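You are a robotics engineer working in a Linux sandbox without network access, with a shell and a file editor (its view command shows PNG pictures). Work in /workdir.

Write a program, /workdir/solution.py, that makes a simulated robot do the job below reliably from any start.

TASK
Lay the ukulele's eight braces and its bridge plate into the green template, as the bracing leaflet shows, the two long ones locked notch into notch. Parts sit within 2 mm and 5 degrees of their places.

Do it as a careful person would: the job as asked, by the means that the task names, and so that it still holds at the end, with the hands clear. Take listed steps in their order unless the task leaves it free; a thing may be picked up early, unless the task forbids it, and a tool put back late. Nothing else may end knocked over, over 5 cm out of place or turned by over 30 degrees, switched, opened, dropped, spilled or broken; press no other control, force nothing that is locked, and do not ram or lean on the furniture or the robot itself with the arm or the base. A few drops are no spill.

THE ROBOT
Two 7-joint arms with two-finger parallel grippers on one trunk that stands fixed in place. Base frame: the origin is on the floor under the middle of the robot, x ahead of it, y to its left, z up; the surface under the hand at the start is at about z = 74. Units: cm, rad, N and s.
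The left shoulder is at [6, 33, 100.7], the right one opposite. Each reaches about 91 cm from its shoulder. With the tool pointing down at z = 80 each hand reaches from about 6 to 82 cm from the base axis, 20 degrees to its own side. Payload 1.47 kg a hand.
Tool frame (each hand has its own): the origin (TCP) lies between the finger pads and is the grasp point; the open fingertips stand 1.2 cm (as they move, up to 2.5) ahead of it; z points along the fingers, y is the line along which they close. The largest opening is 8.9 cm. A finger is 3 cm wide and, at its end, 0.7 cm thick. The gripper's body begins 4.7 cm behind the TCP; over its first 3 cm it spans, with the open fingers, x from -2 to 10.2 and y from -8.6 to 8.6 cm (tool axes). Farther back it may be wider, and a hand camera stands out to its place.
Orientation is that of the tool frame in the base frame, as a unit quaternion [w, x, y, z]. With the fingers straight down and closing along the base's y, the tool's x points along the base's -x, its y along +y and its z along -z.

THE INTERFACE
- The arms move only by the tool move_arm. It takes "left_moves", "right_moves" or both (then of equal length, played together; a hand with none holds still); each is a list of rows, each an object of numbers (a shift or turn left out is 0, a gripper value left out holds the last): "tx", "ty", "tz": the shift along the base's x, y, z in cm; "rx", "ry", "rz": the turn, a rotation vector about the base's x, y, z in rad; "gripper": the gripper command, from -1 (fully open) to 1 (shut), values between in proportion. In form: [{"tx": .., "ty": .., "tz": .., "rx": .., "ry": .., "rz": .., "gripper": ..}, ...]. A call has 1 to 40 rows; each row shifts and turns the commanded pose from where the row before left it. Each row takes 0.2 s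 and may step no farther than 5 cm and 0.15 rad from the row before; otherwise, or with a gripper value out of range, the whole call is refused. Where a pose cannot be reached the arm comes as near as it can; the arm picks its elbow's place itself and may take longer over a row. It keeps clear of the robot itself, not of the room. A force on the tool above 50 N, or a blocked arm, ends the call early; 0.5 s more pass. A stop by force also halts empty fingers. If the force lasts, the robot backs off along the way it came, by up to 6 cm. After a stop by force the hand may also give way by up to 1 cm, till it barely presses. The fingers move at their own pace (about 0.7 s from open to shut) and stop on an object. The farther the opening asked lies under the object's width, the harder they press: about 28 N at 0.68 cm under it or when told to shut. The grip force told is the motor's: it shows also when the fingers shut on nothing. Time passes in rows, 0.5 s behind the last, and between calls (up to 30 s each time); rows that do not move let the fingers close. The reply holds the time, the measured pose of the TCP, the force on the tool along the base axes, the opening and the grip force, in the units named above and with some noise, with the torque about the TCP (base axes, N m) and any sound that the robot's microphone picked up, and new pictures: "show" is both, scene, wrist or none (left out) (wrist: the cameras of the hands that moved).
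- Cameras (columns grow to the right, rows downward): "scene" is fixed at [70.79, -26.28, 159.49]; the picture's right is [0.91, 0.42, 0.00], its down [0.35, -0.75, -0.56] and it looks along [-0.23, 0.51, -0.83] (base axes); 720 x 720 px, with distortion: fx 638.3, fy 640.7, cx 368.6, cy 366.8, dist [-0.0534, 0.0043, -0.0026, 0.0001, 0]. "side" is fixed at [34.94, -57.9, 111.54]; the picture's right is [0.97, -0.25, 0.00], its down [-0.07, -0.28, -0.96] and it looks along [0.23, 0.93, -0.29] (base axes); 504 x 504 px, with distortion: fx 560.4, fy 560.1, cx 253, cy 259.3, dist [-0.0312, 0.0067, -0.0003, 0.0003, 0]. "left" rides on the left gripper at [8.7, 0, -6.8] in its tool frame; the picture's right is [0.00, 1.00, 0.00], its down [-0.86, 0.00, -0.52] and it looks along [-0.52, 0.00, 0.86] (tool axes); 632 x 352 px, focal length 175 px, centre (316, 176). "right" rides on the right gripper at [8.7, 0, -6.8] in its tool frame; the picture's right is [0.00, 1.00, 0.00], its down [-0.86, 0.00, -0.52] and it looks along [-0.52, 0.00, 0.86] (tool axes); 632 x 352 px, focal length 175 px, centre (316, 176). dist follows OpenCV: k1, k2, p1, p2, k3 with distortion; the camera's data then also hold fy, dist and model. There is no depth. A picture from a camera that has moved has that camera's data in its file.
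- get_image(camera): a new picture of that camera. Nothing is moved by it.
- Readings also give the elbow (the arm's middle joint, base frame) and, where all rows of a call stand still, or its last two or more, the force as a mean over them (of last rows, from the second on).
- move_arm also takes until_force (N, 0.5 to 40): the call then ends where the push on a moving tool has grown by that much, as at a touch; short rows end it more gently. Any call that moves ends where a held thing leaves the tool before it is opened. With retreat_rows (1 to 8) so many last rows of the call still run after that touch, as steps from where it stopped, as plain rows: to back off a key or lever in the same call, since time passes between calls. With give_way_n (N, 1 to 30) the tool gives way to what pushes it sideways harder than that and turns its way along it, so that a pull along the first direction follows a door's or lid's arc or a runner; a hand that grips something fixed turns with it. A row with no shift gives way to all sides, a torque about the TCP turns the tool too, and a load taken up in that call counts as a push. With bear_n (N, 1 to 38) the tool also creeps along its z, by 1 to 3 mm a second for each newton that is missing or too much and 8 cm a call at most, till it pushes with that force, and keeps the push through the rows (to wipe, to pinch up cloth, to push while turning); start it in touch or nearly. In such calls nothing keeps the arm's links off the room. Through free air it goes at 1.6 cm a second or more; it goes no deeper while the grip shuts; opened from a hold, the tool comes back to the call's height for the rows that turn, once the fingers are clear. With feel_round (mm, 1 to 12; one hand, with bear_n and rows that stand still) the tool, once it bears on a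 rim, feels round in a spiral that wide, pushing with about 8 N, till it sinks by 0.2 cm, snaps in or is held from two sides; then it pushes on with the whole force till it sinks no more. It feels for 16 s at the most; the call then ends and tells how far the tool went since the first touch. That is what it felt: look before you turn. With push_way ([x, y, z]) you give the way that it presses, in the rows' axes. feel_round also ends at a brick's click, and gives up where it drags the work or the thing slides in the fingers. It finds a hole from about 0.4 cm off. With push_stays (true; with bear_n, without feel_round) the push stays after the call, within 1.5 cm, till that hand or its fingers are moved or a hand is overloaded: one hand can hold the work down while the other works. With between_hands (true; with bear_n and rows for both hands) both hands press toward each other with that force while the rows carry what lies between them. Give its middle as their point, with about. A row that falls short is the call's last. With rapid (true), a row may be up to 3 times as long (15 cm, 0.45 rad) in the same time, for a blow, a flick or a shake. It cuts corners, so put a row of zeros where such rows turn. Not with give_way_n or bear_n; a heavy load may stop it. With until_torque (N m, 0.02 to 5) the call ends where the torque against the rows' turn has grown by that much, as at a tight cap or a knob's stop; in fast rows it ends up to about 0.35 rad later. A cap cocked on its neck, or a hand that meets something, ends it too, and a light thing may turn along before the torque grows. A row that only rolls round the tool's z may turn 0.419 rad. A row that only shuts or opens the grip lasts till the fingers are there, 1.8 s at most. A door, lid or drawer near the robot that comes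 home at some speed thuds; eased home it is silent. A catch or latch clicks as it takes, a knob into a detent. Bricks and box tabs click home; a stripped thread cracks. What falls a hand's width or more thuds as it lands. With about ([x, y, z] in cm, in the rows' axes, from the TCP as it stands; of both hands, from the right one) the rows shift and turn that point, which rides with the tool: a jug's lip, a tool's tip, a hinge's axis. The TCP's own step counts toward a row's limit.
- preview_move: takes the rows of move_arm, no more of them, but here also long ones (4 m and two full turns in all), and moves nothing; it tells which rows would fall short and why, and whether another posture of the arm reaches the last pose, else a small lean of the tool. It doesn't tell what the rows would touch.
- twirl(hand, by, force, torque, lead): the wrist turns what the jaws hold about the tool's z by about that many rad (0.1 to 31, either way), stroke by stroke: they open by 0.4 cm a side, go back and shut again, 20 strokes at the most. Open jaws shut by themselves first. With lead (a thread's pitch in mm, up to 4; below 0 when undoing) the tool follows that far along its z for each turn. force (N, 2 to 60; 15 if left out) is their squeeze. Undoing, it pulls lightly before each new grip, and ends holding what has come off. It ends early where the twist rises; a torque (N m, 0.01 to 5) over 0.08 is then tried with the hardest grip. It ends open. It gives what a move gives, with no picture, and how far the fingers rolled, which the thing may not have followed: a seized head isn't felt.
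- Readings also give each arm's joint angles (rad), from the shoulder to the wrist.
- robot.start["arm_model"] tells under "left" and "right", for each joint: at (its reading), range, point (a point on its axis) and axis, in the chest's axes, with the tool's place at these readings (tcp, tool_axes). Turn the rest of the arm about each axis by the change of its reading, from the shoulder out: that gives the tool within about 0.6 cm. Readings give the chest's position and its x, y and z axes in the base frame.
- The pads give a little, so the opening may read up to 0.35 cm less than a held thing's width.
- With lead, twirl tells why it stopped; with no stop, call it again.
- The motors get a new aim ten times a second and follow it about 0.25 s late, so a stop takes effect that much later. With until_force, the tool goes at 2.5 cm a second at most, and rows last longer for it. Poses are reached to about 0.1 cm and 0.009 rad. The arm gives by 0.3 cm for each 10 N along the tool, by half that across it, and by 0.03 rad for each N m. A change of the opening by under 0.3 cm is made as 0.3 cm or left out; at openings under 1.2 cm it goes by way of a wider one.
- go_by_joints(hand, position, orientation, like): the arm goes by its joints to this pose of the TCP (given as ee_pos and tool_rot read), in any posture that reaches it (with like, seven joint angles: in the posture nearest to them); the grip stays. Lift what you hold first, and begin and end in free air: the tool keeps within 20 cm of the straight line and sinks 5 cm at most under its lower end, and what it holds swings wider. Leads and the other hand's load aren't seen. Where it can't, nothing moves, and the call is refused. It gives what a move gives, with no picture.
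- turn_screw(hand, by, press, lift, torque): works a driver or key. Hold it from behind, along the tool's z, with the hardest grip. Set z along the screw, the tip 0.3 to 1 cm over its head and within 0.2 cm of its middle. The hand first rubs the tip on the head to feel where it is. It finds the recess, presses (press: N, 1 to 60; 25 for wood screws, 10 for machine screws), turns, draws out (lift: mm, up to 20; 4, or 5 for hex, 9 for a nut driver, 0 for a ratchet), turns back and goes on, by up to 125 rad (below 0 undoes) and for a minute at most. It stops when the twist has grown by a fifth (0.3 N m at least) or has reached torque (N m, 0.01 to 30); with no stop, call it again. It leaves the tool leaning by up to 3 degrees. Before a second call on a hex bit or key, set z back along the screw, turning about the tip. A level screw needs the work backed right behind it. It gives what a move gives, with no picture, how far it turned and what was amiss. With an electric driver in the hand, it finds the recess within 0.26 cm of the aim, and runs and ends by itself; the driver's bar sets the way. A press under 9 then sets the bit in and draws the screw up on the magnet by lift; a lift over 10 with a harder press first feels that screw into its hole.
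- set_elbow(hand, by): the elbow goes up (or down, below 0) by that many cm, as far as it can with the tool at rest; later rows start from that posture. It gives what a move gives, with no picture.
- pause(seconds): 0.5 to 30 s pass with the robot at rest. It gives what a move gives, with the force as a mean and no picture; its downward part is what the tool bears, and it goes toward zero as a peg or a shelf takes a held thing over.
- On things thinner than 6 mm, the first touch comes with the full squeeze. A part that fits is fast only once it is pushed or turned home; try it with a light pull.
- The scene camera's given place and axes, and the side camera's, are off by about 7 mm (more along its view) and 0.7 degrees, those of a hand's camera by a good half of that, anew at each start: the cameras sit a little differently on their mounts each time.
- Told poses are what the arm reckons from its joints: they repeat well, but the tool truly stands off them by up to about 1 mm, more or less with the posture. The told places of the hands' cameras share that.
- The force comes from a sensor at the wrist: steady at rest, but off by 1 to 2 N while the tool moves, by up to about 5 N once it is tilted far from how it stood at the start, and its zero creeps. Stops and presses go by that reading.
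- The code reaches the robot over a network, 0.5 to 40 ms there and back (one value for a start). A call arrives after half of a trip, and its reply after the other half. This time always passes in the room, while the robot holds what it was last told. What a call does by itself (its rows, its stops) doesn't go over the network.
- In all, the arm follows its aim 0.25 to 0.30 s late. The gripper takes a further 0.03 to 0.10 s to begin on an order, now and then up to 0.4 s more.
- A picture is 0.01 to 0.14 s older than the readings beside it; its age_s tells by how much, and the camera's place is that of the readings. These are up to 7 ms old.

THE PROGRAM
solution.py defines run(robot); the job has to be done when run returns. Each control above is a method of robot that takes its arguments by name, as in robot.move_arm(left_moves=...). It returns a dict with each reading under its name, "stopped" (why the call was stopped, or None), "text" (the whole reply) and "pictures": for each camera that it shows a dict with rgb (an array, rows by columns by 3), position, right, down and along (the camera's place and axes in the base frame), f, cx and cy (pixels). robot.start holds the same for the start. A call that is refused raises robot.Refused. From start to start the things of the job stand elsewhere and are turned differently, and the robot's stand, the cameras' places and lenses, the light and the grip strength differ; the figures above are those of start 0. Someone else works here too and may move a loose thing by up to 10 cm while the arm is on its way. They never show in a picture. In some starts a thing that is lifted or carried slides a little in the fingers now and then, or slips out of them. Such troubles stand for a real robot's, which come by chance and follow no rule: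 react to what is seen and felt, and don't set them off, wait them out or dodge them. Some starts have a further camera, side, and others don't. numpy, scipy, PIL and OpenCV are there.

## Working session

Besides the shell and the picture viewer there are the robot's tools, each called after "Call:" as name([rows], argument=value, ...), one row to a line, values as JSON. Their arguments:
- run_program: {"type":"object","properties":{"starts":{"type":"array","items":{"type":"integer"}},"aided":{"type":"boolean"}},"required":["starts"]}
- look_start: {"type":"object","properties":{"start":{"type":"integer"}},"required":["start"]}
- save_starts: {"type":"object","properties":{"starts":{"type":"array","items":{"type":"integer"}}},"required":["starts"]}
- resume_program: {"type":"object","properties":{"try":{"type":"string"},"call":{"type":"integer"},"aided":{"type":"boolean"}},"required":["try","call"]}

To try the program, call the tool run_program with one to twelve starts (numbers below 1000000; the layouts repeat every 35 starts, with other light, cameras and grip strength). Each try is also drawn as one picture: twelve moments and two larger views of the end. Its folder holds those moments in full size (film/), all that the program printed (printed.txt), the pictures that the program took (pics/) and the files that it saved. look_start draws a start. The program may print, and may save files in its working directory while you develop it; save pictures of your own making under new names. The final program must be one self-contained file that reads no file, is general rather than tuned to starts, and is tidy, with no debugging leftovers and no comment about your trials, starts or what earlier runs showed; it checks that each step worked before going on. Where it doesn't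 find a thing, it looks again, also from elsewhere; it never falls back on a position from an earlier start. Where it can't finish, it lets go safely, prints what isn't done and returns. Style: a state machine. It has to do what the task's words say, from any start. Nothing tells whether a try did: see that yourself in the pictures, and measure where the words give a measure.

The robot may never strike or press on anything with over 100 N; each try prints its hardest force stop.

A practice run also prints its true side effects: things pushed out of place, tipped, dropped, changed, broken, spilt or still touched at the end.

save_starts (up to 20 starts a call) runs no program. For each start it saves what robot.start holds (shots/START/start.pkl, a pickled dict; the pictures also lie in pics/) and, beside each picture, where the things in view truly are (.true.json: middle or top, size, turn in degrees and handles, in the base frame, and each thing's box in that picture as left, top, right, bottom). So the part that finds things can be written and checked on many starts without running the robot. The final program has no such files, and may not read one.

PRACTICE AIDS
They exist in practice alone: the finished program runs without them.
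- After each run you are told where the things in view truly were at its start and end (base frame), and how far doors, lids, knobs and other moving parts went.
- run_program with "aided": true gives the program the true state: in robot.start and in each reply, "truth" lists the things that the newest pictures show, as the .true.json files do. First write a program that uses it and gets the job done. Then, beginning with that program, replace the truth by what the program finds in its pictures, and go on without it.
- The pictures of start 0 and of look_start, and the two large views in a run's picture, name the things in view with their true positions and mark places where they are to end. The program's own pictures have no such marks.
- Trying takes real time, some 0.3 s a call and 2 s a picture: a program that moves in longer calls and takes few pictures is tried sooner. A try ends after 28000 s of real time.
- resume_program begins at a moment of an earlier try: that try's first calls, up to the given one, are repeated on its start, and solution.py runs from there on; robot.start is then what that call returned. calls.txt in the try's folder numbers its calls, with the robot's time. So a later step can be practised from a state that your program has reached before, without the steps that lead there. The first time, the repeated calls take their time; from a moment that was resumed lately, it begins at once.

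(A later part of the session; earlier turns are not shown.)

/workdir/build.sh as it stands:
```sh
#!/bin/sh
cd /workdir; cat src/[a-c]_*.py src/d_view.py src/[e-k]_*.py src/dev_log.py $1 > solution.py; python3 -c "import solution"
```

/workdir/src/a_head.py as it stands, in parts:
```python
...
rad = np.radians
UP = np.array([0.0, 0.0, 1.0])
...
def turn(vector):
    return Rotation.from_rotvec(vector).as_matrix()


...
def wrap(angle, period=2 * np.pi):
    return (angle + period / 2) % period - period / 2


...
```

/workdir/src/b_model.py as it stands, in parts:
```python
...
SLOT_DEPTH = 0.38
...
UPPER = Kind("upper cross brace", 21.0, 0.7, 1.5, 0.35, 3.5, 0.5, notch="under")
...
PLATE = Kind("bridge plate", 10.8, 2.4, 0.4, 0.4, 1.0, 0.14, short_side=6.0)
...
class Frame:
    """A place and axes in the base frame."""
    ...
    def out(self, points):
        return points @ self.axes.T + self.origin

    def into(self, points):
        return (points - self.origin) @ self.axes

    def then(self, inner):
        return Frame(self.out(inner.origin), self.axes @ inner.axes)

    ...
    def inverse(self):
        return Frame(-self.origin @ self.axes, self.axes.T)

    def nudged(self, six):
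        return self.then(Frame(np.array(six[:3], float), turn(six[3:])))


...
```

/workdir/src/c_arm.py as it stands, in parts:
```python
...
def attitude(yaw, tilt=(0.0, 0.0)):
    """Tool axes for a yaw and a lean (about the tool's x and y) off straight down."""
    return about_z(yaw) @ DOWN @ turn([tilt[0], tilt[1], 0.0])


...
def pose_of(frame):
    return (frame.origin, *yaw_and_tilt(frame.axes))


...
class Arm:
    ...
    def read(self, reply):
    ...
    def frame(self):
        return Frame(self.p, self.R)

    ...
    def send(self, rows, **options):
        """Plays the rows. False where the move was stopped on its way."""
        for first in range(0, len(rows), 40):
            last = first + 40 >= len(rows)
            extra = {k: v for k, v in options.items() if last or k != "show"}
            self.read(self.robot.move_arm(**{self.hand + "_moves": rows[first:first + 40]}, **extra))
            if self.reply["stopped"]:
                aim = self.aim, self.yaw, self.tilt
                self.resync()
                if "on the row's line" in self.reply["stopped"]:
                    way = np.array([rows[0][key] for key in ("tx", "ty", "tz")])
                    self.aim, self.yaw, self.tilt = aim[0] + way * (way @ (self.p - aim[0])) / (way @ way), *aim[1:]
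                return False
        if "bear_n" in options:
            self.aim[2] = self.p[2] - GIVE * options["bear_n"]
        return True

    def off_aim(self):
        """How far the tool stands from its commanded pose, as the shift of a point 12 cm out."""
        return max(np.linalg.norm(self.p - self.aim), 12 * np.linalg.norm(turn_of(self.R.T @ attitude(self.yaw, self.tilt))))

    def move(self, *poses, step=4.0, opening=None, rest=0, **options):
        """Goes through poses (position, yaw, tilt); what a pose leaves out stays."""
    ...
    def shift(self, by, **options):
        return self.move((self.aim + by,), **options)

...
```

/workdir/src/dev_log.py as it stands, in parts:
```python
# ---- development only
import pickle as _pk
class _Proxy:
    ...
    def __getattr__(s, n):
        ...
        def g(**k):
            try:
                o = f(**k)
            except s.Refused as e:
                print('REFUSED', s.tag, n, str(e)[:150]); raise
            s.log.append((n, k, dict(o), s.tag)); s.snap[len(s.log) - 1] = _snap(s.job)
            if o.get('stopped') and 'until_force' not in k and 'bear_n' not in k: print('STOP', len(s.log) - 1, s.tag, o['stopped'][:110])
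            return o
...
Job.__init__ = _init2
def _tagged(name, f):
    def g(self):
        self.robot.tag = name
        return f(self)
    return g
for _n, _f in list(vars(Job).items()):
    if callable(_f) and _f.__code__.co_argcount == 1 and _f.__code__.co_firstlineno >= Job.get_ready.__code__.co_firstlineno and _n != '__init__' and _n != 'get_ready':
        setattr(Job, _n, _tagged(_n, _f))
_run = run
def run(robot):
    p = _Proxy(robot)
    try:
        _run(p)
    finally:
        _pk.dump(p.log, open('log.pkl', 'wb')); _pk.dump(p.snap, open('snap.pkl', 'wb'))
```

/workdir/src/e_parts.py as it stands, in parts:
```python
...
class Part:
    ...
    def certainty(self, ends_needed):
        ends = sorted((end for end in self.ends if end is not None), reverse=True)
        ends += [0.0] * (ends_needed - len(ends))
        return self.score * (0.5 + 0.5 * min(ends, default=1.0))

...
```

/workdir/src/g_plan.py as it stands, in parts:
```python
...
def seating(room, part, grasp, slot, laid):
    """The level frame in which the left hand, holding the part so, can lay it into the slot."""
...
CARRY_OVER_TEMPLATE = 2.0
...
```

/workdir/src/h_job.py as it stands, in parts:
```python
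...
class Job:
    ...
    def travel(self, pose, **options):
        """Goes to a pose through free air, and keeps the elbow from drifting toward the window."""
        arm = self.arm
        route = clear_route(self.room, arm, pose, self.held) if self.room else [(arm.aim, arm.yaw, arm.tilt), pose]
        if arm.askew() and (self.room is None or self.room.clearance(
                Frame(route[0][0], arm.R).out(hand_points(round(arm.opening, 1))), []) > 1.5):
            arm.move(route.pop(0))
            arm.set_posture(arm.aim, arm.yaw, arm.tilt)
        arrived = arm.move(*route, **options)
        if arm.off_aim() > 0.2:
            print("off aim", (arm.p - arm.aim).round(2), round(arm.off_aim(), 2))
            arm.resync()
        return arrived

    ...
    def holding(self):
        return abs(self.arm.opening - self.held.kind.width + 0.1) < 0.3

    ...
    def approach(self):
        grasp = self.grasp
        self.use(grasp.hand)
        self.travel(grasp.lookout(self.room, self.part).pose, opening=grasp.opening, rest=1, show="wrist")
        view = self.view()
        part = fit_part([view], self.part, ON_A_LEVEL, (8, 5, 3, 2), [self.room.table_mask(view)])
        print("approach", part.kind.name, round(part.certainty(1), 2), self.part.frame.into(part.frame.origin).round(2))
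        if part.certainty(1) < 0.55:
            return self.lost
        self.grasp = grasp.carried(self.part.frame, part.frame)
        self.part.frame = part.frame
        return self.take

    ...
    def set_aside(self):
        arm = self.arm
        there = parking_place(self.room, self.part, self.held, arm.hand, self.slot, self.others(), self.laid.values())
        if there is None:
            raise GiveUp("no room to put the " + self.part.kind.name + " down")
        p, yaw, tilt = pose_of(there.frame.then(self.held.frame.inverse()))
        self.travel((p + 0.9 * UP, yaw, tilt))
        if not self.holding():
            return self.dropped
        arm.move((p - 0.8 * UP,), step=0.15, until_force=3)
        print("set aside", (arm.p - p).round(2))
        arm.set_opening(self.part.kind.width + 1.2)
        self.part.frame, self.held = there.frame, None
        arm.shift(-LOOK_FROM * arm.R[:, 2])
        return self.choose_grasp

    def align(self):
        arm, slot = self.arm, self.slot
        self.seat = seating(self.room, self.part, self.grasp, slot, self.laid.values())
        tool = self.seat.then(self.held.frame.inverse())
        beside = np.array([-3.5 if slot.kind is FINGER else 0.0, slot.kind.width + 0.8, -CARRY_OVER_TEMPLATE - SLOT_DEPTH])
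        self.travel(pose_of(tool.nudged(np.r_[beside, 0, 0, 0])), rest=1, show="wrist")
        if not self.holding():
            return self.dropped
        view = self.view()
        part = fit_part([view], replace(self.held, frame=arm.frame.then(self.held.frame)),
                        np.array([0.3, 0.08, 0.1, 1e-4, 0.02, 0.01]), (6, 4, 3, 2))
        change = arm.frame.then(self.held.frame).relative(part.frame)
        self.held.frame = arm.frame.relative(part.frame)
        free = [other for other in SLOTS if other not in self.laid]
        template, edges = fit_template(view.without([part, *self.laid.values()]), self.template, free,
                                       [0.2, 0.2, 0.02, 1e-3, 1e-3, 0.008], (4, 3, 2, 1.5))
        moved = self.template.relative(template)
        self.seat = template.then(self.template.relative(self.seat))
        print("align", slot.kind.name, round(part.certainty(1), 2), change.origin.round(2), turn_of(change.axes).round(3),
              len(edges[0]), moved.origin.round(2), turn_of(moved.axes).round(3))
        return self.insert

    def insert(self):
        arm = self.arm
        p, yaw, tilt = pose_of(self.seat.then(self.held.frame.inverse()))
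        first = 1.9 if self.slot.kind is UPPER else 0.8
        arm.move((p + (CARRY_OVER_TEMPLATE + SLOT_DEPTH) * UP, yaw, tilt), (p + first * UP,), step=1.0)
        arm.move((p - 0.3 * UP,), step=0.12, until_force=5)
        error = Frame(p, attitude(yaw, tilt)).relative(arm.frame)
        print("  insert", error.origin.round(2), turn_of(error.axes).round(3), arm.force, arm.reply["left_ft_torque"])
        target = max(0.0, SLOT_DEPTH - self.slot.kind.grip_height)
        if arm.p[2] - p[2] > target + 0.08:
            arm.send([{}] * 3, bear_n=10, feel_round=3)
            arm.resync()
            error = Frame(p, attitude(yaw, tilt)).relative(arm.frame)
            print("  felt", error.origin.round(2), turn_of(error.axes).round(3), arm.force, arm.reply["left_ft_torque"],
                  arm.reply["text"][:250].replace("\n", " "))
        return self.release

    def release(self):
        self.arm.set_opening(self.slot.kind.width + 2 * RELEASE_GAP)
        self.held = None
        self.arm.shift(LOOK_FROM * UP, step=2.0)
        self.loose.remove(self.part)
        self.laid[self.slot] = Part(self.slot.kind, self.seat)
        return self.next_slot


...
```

Call:
run_program(starts=[1], aided=true)

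```text
start 1: the program ran to its end; ended at 601 s after 330 calls; force stops 0; side effects: none; picture: runs/012_start1/film.png
truly, at the start (base frame, cm): lower cross brace middle [66.9, 58.4, 74.7], turned 2.0 degrees; upper cross brace middle [60.4, 55.1, 74.7], turned 3.0 degrees; transverse bar middle [56.6, 51.8, 74.8], turned -3.0 degrees; neck brace middle [61.5, 47.5, 74.4], turned -9.0 degrees; long tone bar middle [74.4, -10.1, 74.6], turned 85.0 degrees; short tone bar middle [36.6, 5.1, 74.6], turned -138.0 degrees; finger brace middle [36.3, 17.3, 74.5], turned 21.0 degrees; finger brace middle [47.0, -8.8, 74.5], turned 41.0 degrees; bridge plate middle [57.3, -6.6, 75.0], turned -1.0 degrees; plate rest middle [57.3, -6.6, 74.4], turned -91.0 degrees; white plug middle [52.0, -18.4, 74.5], turned 90.0 degrees; white plug middle [52.0, -22.6, 74.5], turned 90.0 degrees; white lead middle [62.0, -20.4, 74.2]
truly, at the end (base frame, cm): lower cross brace middle [63.4, 24.2, 76.6], turned -45.0 degrees; upper cross brace middle [60.6, 24.3, 76.6], turned -135.0 degrees; transverse bar middle [61.9, 36.7, 76.6], turned 0.0 degrees; neck brace middle [62.0, 39.4, 76.2], turned 0.0 degrees; long tone bar middle [61.7, 14.7, 76.5], turned 166.0 degrees; short tone bar middle [61.5, 11.4, 76.4], turned -14.0 degrees; finger brace middle [69.8, 22.3, 76.6], turned -136.0 degrees; finger brace middle [54.8, 21.6, 76.6], turned 134.0 degrees; bridge plate middle [62.1, 19.9, 76.1], turned -90.0 degrees; yellow lead middle [51.1, -41.0, 74.2]; yellow plug middle [48.9, -31.9, 74.5], turned 0.0 degrees; yellow plug middle [53.1, -31.9, 74.5], turned 0.0 degrees; white plug middle [52.0, -22.6, 74.5], turned 90.0 degrees; white plug middle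 [52.0, -18.4, 74.5], turned 90.0 degrees; bracing leaflet middle [87.2, 25.7, 87.3], turned -88.0 degrees; white lead middle [62.0, -20.4, 74.2]
0 -0.002 F 1 -4 5 T -0.04 -0.04 0.6
    C -0.51 0.05 0.22 r -0.004 0.103 -0.005 F 0 -2 4 T 0.01 0.01 0.6
    D -0.24 0.06 0.18 r -0.002 0.107 -0.002 F -2 -1 4 T 0.06 -0.00 0.6
    E -0.23 0.10 0.35 r 0.001 0.004 0.001 F 1 -3 7 T 0.09 0.03 0.6
    up -0.05 0.10 2.08 r 0.001 0.004 0.001 F -0 -0 -0 T -0.07 -0.01 0.6
finger brace [-0.085  0.028  0.005]
    A -0.61 -0.14 0.46 r -0.197 0.101 0.003 F -0 0 0 T -0.03 0.01 0.6
    B -0.67 0.05 0.28 r -0.200 0.105 0.001 F 2 -4 5 T -0.01 -0.05 0.6
    C -0.72 0.05 0.23 r 0.001 0.104 0.007 F 0 -2 3 T 0.02 -0.06 0.6
    D -0.40 0.02 0.19 r 0.001 0.108 0.010 F -2 -2 3 T 0.14 -0.01 0.6
    E -0.38 0.12 0.37 r 0.004 0.003 0.010 F 1 -4 8 T 0.04 0.04 0.6
    up -0.18 0.08 2.01 r 0.002 0.002 0.001 F -0 -0 -0 T -0.04 0.00 0.6
finger brace [ 0. -0. -0.]
    A -0.52 -0.09 0.45 r -0.197 0.101 0.003 F -0 0 -0 T -0.02 -0.00 0.6
    B -0.59 0.01 0.28 r -0.201 0.103 0.004 F 2 -4 5 T -0.04 -0.05 0.6
    C -0.66 0.05 0.23 r -0.003 0.105 0.002 F -1 -1 3 T 0.01 -0.03 0.6
    D -0.39 0.05 0.19 r -0.003 0.110 0.006 F -2 -2 4 T 0.11 -0.01 0.6
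    E -0.35 0.07 0.35 r 0.001 0.010 0.005 F -0 -2 7 T 0.06 0.03 0.6
approach finger brace 1.0 [-0.05 -0.19  0.  ]
finger brace [ 0.118 -0.015  0.001]
    A -0.35 -0.21 0.50 r -0.196 0.103 0.001 F 0 -0 -0 T 0.01 -0.01 0.6
    B -0.29 0.06 0.25 r -0.197 0.102 0.001 F 0 -1 -0 T 0.04 -0.03 0.6
    C -0.38 0.06 0.16 r 0.001 0.106 0.003 F 2 1 5 T 0.06 -0.03 0.6
    D -0.08 0.02 0.14 r -0.001 0.110 0.004 F -1 -0 3 T 0.13 -0.00 0.6
    E -0.08 -0.02 0.29 r -0.006 0.012 -0.000 F 3 1 9 T 0.11 -0.00 0.6
    up 0.06 0.06 2.06 r 0.000 0.002 -0.000 F 0 -0 -0 T 0.01 0.01 0.6
finger brace [-0.143  0.035  0.007]
    A -0.43 -0.20 0.57 r -0.200 0.097 0.007 F 4 -0 1 T -0.03 -0.01 0.6
    B -0.44 -0.07 0.44 r -0.203 0.095 0.010 F 5 -2 4 T -0.16 0.03 0.6
    C -0.42 0.06 0.17 r -0.003 0.100 0.009 F 6 1 4 T -0.06 -0.03 0.6
    D -0.37 0.04 0.17 r -0.006 0.105 0.005 F -0 -0 3 T 0.11 0.00 0.6
    E -0.40 0.04 0.31 r 0.001 0.006 0.006 F 3 1 7 T 0.06 -0.02 0.6
    up -0.31 0.14 2.08 r 0.004 -0.001 0.006 F 0 -0 -1 T 0.04 0.00 0.6
finger brace [0. 0. 0.]
    A -0.44 -0.14 0.60 r -0.198 0.098 -0.004 F 1 -0 -1 T 0.01 -0.01 0.6
    B -0.43 -0.03 0.44 r -0.201 0.096 0.001 F 3 -2 3 T -0.09 0.01 0.6
    C -0.42 0.11 0.16 r -0.005 0.097 0.004 F 5 0 4 T -0.06 -0.02 0.6
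    D -0.34 0.09 0.13 r -0.007 0.107 0.003 F -0 -0 4 T 0.12 -0.00 0.6
    E -0.40 0.07 0.30 r -0.002 0.007 -0.002 F 3 0 7 T 0.07 0.00 0.6
off aim [ 0.09 -0.13 -0.23] 0.28
```

```bash
cd /workdir; grep -v -E "^approach|^notch|  up " runs/012_start1/printed.txt | cut -c1-100 | head -120
```

```text
lower cross brace [ 0.004  0.09  -0.006]
    A -0.34 -0.03 0.29 r -0.204 0.019 -0.001 F -0 -0 0 T -0.12 0.01 0.68
    B -0.32 0.01 0.28 r -0.209 0.020 -0.003 F -2 -5 5 T -0.08 0.06 0.68
    C -0.31 0.00 0.18 r -0.001 0.021 -0.003 F 1 -3 2 T 0.06 0.07 0.68
    D 0.06 -0.00 0.08 r -0.004 0.018 -0.000 F -3 -4 3 T -0.13 0.04 0.68
    E 0.07 0.01 -0.04 r -0.002 0.008 -0.003 F 0 -4 4 T 0.08 0.06 0.72
lower cross brace [ 0.135 -0.038 -0.001]
    A -0.30 -0.11 0.30 r -0.198 0.020 -0.003 F 0 0 -0 T 0.08 0.04 0.68
    B -0.28 -0.02 0.25 r -0.200 0.025 -0.003 F -1 -3 4 T 0.27 0.03 0.68
    C -0.23 0.00 0.17 r -0.005 0.024 -0.000 F -1 -3 4 T 0.10 0.03 0.68
    D 0.08 0.01 -0.05 r -0.008 0.020 -0.000 F -5 -4 4 T -0.10 -0.02 0.68
    E 0.08 0.01 -0.04 r -0.005 0.015 -0.000 F -2 -4 6 T 0.43 -0.01 0.68
lower cross brace [ 0. -0.  0.]
    A -0.41 -0.02 0.31 r -0.199 0.026 -0.001 F 0 0 1 T 0.06 -0.01 0.68
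    B -0.41 0.01 0.24 r -0.204 0.033 -0.003 F -1 -4 5 T 0.32 -0.05 0.68
    C -0.40 -0.00 0.17 r -0.002 0.027 -0.001 F 1 -3 3 T 0.31 0.08 0.68
    D 0.08 0.02 0.04 r -0.002 0.018 -0.000 F -2 -4 2 T -0.11 0.01 0.72
    E 0.07 -0.00 -0.03 r -0.004 0.011 -0.000 F 0 -4 6 T 0.36 0.05 0.72
off aim [ 0.1   0.18 -0.13] 0.24
upper cross brace [-0.142  0.051  0.001]
    A -0.63 -0.11 1.45 r -0.148 -0.023 0.001 F 0 0 1 T 0.08 -0.02 0.68
    B -0.64 0.04 0.90 r -0.153 -0.023 0.006 F 1 -4 3 T 0.04 0.06 0.68
    C -0.64 0.05 0.80 r -0.148 -0.023 0.003 F 1 -1 2 T 0.06 0.02 0.68
    D -0.24 0.06 0.76 r -0.142 -0.019 0.006 F -2 -1 4 T 0.18 0.01 0.68
    E -0.17 0.12 0.67 r 0.003 0.008 0.005 F 0 -2 6 T 0.13 0.03 0.68
upper cross brace [-0.051  0.058 -0.003]
    A -0.57 -0.03 1.37 r -0.145 -0.026 -0.003 F 0 0 1 T 0.04 -0.01 0.68
    B -0.60 0.04 0.77 r -0.151 -0.024 0.001 F 2 -6 5 T 0.08 0.09 0.68
    C -0.60 0.03 0.78 r -0.146 -0.024 0.001 F 0 -3 3 T 0.05 0.04 0.68
    D -0.15 0.02 0.75 r -0.144 -0.018 0.003 F -2 -3 5 T 0.08 0.07 0.68
    E -0.13 0.12 0.65 r 0.003 0.001 0.001 F -1 -3 5 T 0.11 0.06 0.68
upper cross brace [-0. -0. -0.]
    A -0.47 -0.10 0.81 r -0.149 -0.025 0.001 F -0 0 1 T -0.01 -0.00 0.68
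    B -0.57 0.05 0.76 r -0.152 -0.021 0.001 F 1 -4 5 T 0.06 0.07 0.68
    C -0.56 0.04 0.77 r -0.150 -0.022 0.001 F -0 -2 3 T 0.06 0.04 0.68
    D -0.04 0.03 0.76 r -0.146 -0.022 0.006 F -2 -2 3 T 0.09 0.06 0.68
    E 0.10 0.03 -0.03 r -0.002 0.001 -0.001 F 0 -5 5 T 0.01 -0.03 0.68
neck brace [-0.089 -0.048  0.004]
    A -0.52 -0.26 0.49 r -0.108 0.044 0.006 F 1 0 0 T 0.06 -0.01 1.4
    B -0.52 -0.16 0.45 r -0.110 0.042 0.006 F 0 -0 3 T -0.09 0.01 1.4
    C -0.51 -0.03 0.15 r 0.002 0.042 0.006 F 2 -0 4 T -0.08 0.00 1.4
    D -0.11 -0.03 0.15 r 0.002 0.046 0.006 F -2 -0 3 T -0.14 0.02 1.4
    E -0.10 -0.05 0.03 r 0.002 0.006 0.002 F 4 0 7 T 0.15 -0.01 1.4
neck brace [-0.066 -0.003  0.008]
    A -0.47 -0.27 0.59 r -0.106 0.044 0.008 F 0 0 -0 T 0.03 -0.01 1.4
    B -0.50 -0.16 0.55 r -0.110 0.042 0.006 F 0 -1 4 T -0.20 -0.09 1.4
    C -0.44 -0.05 0.16 r -0.000 0.036 0.006 F 1 1 3 T -0.17 0.03 1.4
    D -0.16 -0.08 0.21 r -0.000 0.044 0.004 F -2 0 3 T -0.09 -0.01 1.4
    E -0.10 -0.06 0.05 r 0.002 0.006 0.004 F 5 1 7 T 0.13 0.01 1.4
neck brace [0. 0. 0.]
    A -0.41 -0.29 0.60 r -0.106 0.046 -0.004 F 0 0 0 T 0.06 -0.00 1.4
    B -0.41 -0.18 0.56 r -0.110 0.042 -0.004 F 1 -1 3 T -0.08 -0.08 1.4
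    C -0.37 -0.07 0.18 r 0.002 0.034 0.000 F 1 1 3 T -0.14 0.00 1.4
    D -0.05 -0.08 0.20 r 0.002 0.044 0.000 F -2 1 3 T -0.06 0.01 1.4
    E -0.04 -0.07 0.04 r -0.000 0.002 0.000 F 3 2 6 T -0.01 0.03 1.4
off aim [-0.03  0.13 -0.19] 0.24
transverse bar [-0.067 -0.068  0.008]
    A -0.46 -0.26 0.56 r -0.164 0.030 0.008 F 0 0 0 T 0.04 -0.00 0.88
    B -0.40 -0.02 0.23 r -0.166 0.026 0.006 F 1 -1 2 T -0.07 -0.09 0.92
    C -0.49 -0.02 0.17 r -0.000 0.026 0.006 F 1 -0 3 T -0.06 -0.02 0.92
    D -0.05 -0.01 0.14 r -0.000 0.026 0.006 F -2 -0 4 T -0.23 -0.02 0.88
    E -0.06 0.01 -0.06 r -0.000 0.008 0.006 F 4 0 5 T 0.20 -0.04 0.88
transverse bar [ 0.005 -0.077  0.002]
    A -0.34 -0.28 0.43 r -0.164 0.026 0.004 F 0 0 0 T 0.01 -0.01 0.88
    B -0.39 -0.06 0.24 r -0.166 0.032 0.006 F 1 -1 2 T 0.24 0.03 0.88
    C -0.40 -0.02 0.14 r -0.004 0.034 0.002 F -0 -0 3 T 0.18 0.01 0.88
    D 0.08 -0.04 0.08 r -0.004 0.024 0.002 F -2 1 3 T -0.24 0.02 0.88
    E -0.01 -0.02 -0.07 r -0.000 0.014 0.004 F 2 1 6 T 0.26 -0.07 0.88
transverse bar [0. 0. 0.]
    A -0.33 -0.25 0.40 r -0.164 0.030 0.000 F 0 0 -0 T 0.04 -0.00 0.88
    B -0.36 -0.05 0.23 r -0.166 0.036 0.006 F -0 -2 2 T 0.23 0.03 0.88
    C -0.39 0.01 0.13 r -0.002 0.038 -0.002 F 0 -0 3 T 0.27 0.01 0.88
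    D 0.11 -0.01 0.01 r -0.002 0.026 -0.002 F -2 -0 3 T -0.19 -0.01 0.88
    E 0.05 -0.03 -0.07 r -0.004 0.014 -0.004 F 2 0 6 T 0.24 0.01 0.92
off aim [-0.07  0.07 -0.2 ] 0.22
bridge plate [-0.138  0.006 -0.001]
    A -0.16 -0.36 0.42 r -0.066 -0.004 0.002 F 0 -0 -0 T 0.01 0.00 2.4
    B -0.13 -0.19 0.43 r -0.068 -0.006 0.002 F -1 -3 4 T 0.07 0.05 2.4
    C -0.13 -0.10 0.33 r -0.008 -0.006 0.000 F -0 -1 3 T 0.05 0.04 2.4
    E -0.13 -0.10 0.32 r -0.008 -0.006 0.000 F -1 -1 4 T 0.08 0.02 2.4
bridge plate [-0.131  0.028  0.006]
    A -0.21 -0.34 0.41 r -0.066 -0.004 0.010 F 0 -0 -0 T -0.01 -0.00 2.4
    B -0.17 -0.18 0.40 r -0.068 -0.004 0.008 F -1 -3 4 T 0.06 0.05 2.4
    C -0.14 -0.10 0.31 r -0.008 -0.002 0.006 F -0 -1 3 T -0.01 0.02 2.4
    E -0.14 -0.10 0.31 r -0.006 -0.002 0.006 F -1 -1 4 T 0.05 0.02 2.4
bridge plate [ 0. -0.  0.]
    A -0.05 -0.37 0.42 r -0.064 -0.002 -0.000 F 0 -0 -0 T -0.03 0.02 2.4
    B -0.01 -0.15 0.42 r -0.066 -0.004 -0.002 F -1 -3 4 T 0.02 0.05 2.4
    C 0.02 -0.05 0.29 r -0.002 -0.004 0.002 F -0 -0 2 T -0.05 0.03 2.4
    E 0.02 -0.05 0.29 r -0.002 -0.004 0.002 F -0 -0 4 T 0.04 0.01 2.4
off aim [-0.12  0.12 -0.11] 0.21
set aside [ 0.08 -0.08 -0.01]
off aim [ 0.15 -0.15 -0.02] 0.21
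long tone bar [0.003 0.002 0.004]
    A -0.47 -0.19 0.51 r -0.199 0.027 0.005 F 0 0 1 T -0.03 0.00 0.6
    B -0.39 0.04 0.20 r -0.199 0.027 0.003 F 0 -1 1 T -0.01 -0.06 0.6
    C -0.44 0.06 0.15 r 0.003 0.030 0.006 F -1 0 3 T -0.05 0.02 0.6
    D 0.03 0.08 0.14 r 0.001 0.027 0.006 F -1 -0 3 T -0.14 -0.02 0.6
    E -0.03 0.09 -0.05 r 0.006 0.004 0.004 F 4 -0 5 T 0.20 0.02 0.6
long tone bar [-0.106  0.064  0.003]
    A -0.51 -0.12 0.45 r -0.199 0.029 0.003 F 0 0 0 T 0.02 0.01 0.6
    B -0.54 0.07 0.22 r -0.200 0.033 0.003 F 0 -1 1 T 0.09 -0.08 0.6
    C -0.56 0.10 0.14 r -0.002 0.035 -0.000 F 1 -0 4 T -0.04 0.07 0.6
    D -0.19 0.13 0.14 r 0.000 0.033 -0.002 F -1 -0 3 T -0.15 0.03 0.6
    E -0.28 0.13 0.15 r 0.000 0.017 -0.002 F 2 -1 6 T 0.32 0.03 0.6
long tone bar [ 0. -0.  0.]
    A -0.42 -0.17 0.60 r -0.196 0.034 0.001 F 0 0 0 T 0.05 -0.01 0.6
    B -0.43 0.10 0.31 r -0.196 0.034 0.001 F 0 0 0 T 0.07 -0.01 0.6
    C -0.45 0.03 0.14 r 0.001 0.025 0.002 F 1 0 4 T -0.19 0.00 0.6
    D -0.00 0.02 0.16 r 0.001 0.027 0.002 F -1 0 3 T -0.18 0.00 0.6
    E -0.02 0.03 -0.08 r -0.000 0.001 0.002 F 4 -0 7 T -0.05 -0.01 0.6
off aim [ 0.01  0.08 -0.19] 0.21
short tone bar [-0.093 -0.084  0.006]
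    A -0.57 -0.31 0.59 r -0.199 0.042 0.005 F 0 0 0 T -0.00 -0.01 0.6
    B -0.63 -0.15 0.53 r -0.201 0.042 0.005 F -1 -1 3 T -0.10 -0.05 0.6
    C -0.57 0.03 0.19 r -0.001 0.044 0.002 F 1 2 2 T 0.02 -0.06 0.6
    D -0.24 0.04 0.17 r 0.003 0.045 0.002 F -2 2 5 T -0.19 -0.03 0.6
    E -0.25 0.02 0.22 r 0.004 0.017 0.004 F 3 1 7 T 0.27 -0.04 0.6
short tone bar [ 0.108  0.075 -0.   ]
    A -0.36 -0.15 0.60 r -0.197 0.042 0.003 F -0 0 -0 T -0.00 -0.01 0.6
```

```bash
cd /workdir; python3 - <<'E'
p='/workdir/src/h_job.py'; s=open(p).read()
a=s.index("    def align(self):"); b=s.index("    def release(self):")
s=s[:a]+'''    def align(self):
        self.seat = seating(self.room, self.part, self.grasp, self.slot, self.laid.values())
        over = self.seat.nudged([0, 0, CARRY_OVER_TEMPLATE + SLOT_DEPTH, 0, 0, 0])
        self.travel(pose_of(over.then(self.held.frame.inverse())), rest=1, show="wrist")
        return self.insert if self.holding() else self.dropped

    def in_slot(self):
        """Where the held part is, from its seat."""
        return self.seat.into(self.arm.frame.then(self.held.frame).origin)

    def slide(self, way, distance):
        """Slides the part along an axis of its slot, bearing down lightly. True if it met a wall."""
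        return not self.arm.shift(distance * self.seat.axes[:, way], step=0.08, bear_n=3, push_way=[0, 0, -1], until_force=6)

    def rock(self, roll, pitch, shift, force):
        """Brings the part to that lean, turning it about its underside, and bears down."""
        now = Frame(self.arm.aim, attitude(self.arm.yaw, self.arm.tilt)).then(self.held.frame)
        goal = Frame(now.origin + self.seat.axes @ shift, self.seat.axes @ turn([-roll, pitch, 0.0]))
        self.arm.move(pose_of(goal.then(self.held.frame.inverse())), step=0.1, rest=1, bear_n=force, push_way=[0, 0, -1])

    def insert(self):
        """Sets one lower corner into the slot, slides to the slot's side and end, and lays the part down."""
        arm, kind = self.arm, self.slot.kind
        roll, pitch = min(0.2, 0.15 / kind.width), min(0.1, 0.45 / kind.length)
        short, aside, height = 0.6, 0.2, 0.9
        if kind is UPPER:
            roll, pitch, short, height = 0.15, -0.025, 0.7, 1.9
        if kind is PLATE:
            pitch, short, aside = 0.0, 0.0, 0.5
        start = self.seat.nudged([-short, -aside, height + 0.4, -roll, pitch, 0])
        arm.move(pose_of(start.then(self.held.frame.inverse())), step=1.5)
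        lag = self.in_slot() - self.seat.into(start.origin)
        arm.shift(-self.seat.axes @ lag * [1, 1, 0] - 0.3 * UP)
        self.report("H")
        arm.shift(-(height + 0.3) * UP, step=0.12, until_force=2.5)
        self.report("A")
        self.report("B%d" % self.slide(1, aside + 0.6))
        if kind is not UPPER:
            self.rock(0.0, pitch, np.array([0.0, -0.04 * (kind is not PLATE), 0.0]), 4)
            self.report("C")
        if kind is not PLATE:
            self.report("D%d" % self.slide(0, short + 0.9))
            self.rock(0.0, 0.0, np.array([-0.04, -0.04 * (kind is UPPER), 0.0]), 7)
            self.report("E")
        return self.release

    def report(self, tag):
        q, F = self.in_slot(), self.seat.axes.T @ self.arm.force
        print(tag, *["%.2f" % v for v in q], "F%.0f,%.0f,%.0f" % tuple(F), end="\\n" if tag == "E" or (tag == "C" and self.slot.kind is PLATE) else " | ")

'''+s[b:]
s=s.replace('''        if arm.off_aim() > 0.2:
            print("off aim", (arm.p - arm.aim).round(2), round(arm.off_aim(), 2))
''','''        if arm.off_aim() > 0.2:
''')
s=s.replace('''        print("approach", part.kind.name, round(part.certainty(1), 2), self.part.frame.into(part.frame.origin).round(2))
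''','')
s=s.replace('''        print("set aside", (arm.p - p).round(2))
''','')
open(p,'w').write(s)
p='/workdir/src/c_arm.py'; s=open(p).read()
s=s.replace('''(way @ way), *aim[1:]
''','''(way @ way), *aim[1:]
                    if "bear_n" in options:
                        self.aim[2] = self.p[2]
''')
open(p,'w').write(s)

p='/workdir/src/dev_log.py'; s=open(p).read()
s=s.replace("import pickle as _pk","import pickle as _pk, time as _time")
s=s.replace("            try:\n                o = f(**k)","            t0 = _time.time()\n            try:\n                o = f(**k); o['real'] = _time.time() - t0")
s=s.replace('''        self.robot.tag = name
        return f(self)
''','''        self.robot.tag = name
        part = self.part
        r = f(self)
        if name == 'align' and self.holding(): _cmp('HELD', self, self.arm.frame.then(self.held.frame))
        if name == 'approach' and r == self.take: _cmp('SEEN', self, self.part.frame)
        if name in ('lost', 'search', 'set_aside'): print('>', name, part and part.kind.name)
        return r
''').replace("def _tagged(",'''def _cmp(what, job, frame):
    k = job.part.kind; c = frame.out(UP * k.height / 2); T = [t for t in job.arm.reply.get('truth', []) if t['name'] == k.name]
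    if T:
        t = min(T, key=lambda t: np.linalg.norm(c - t['centre']))
        print(what, k.name[:8], *['%.1f' % v for v in (t['centre'] - c) @ frame.axes], 'yaw%.0f' % np.degrees(wrap(rad(t['yaw']) - frame.yaw, np.pi / 2)), 'tilt', t['tilt'], end='; ' if what == 'SEEN' else '\\n')
def _tagged(''')
s=s.replace("if o.get('stopped') and 'until","if o.get('stopped') and 'until")
s=s.replace("    finally:\n","    finally:\n        print('\\n' + '.' * 1500)\n")
open(p,'w').write(s)
E
./build.sh
```

```text
(no output)
```

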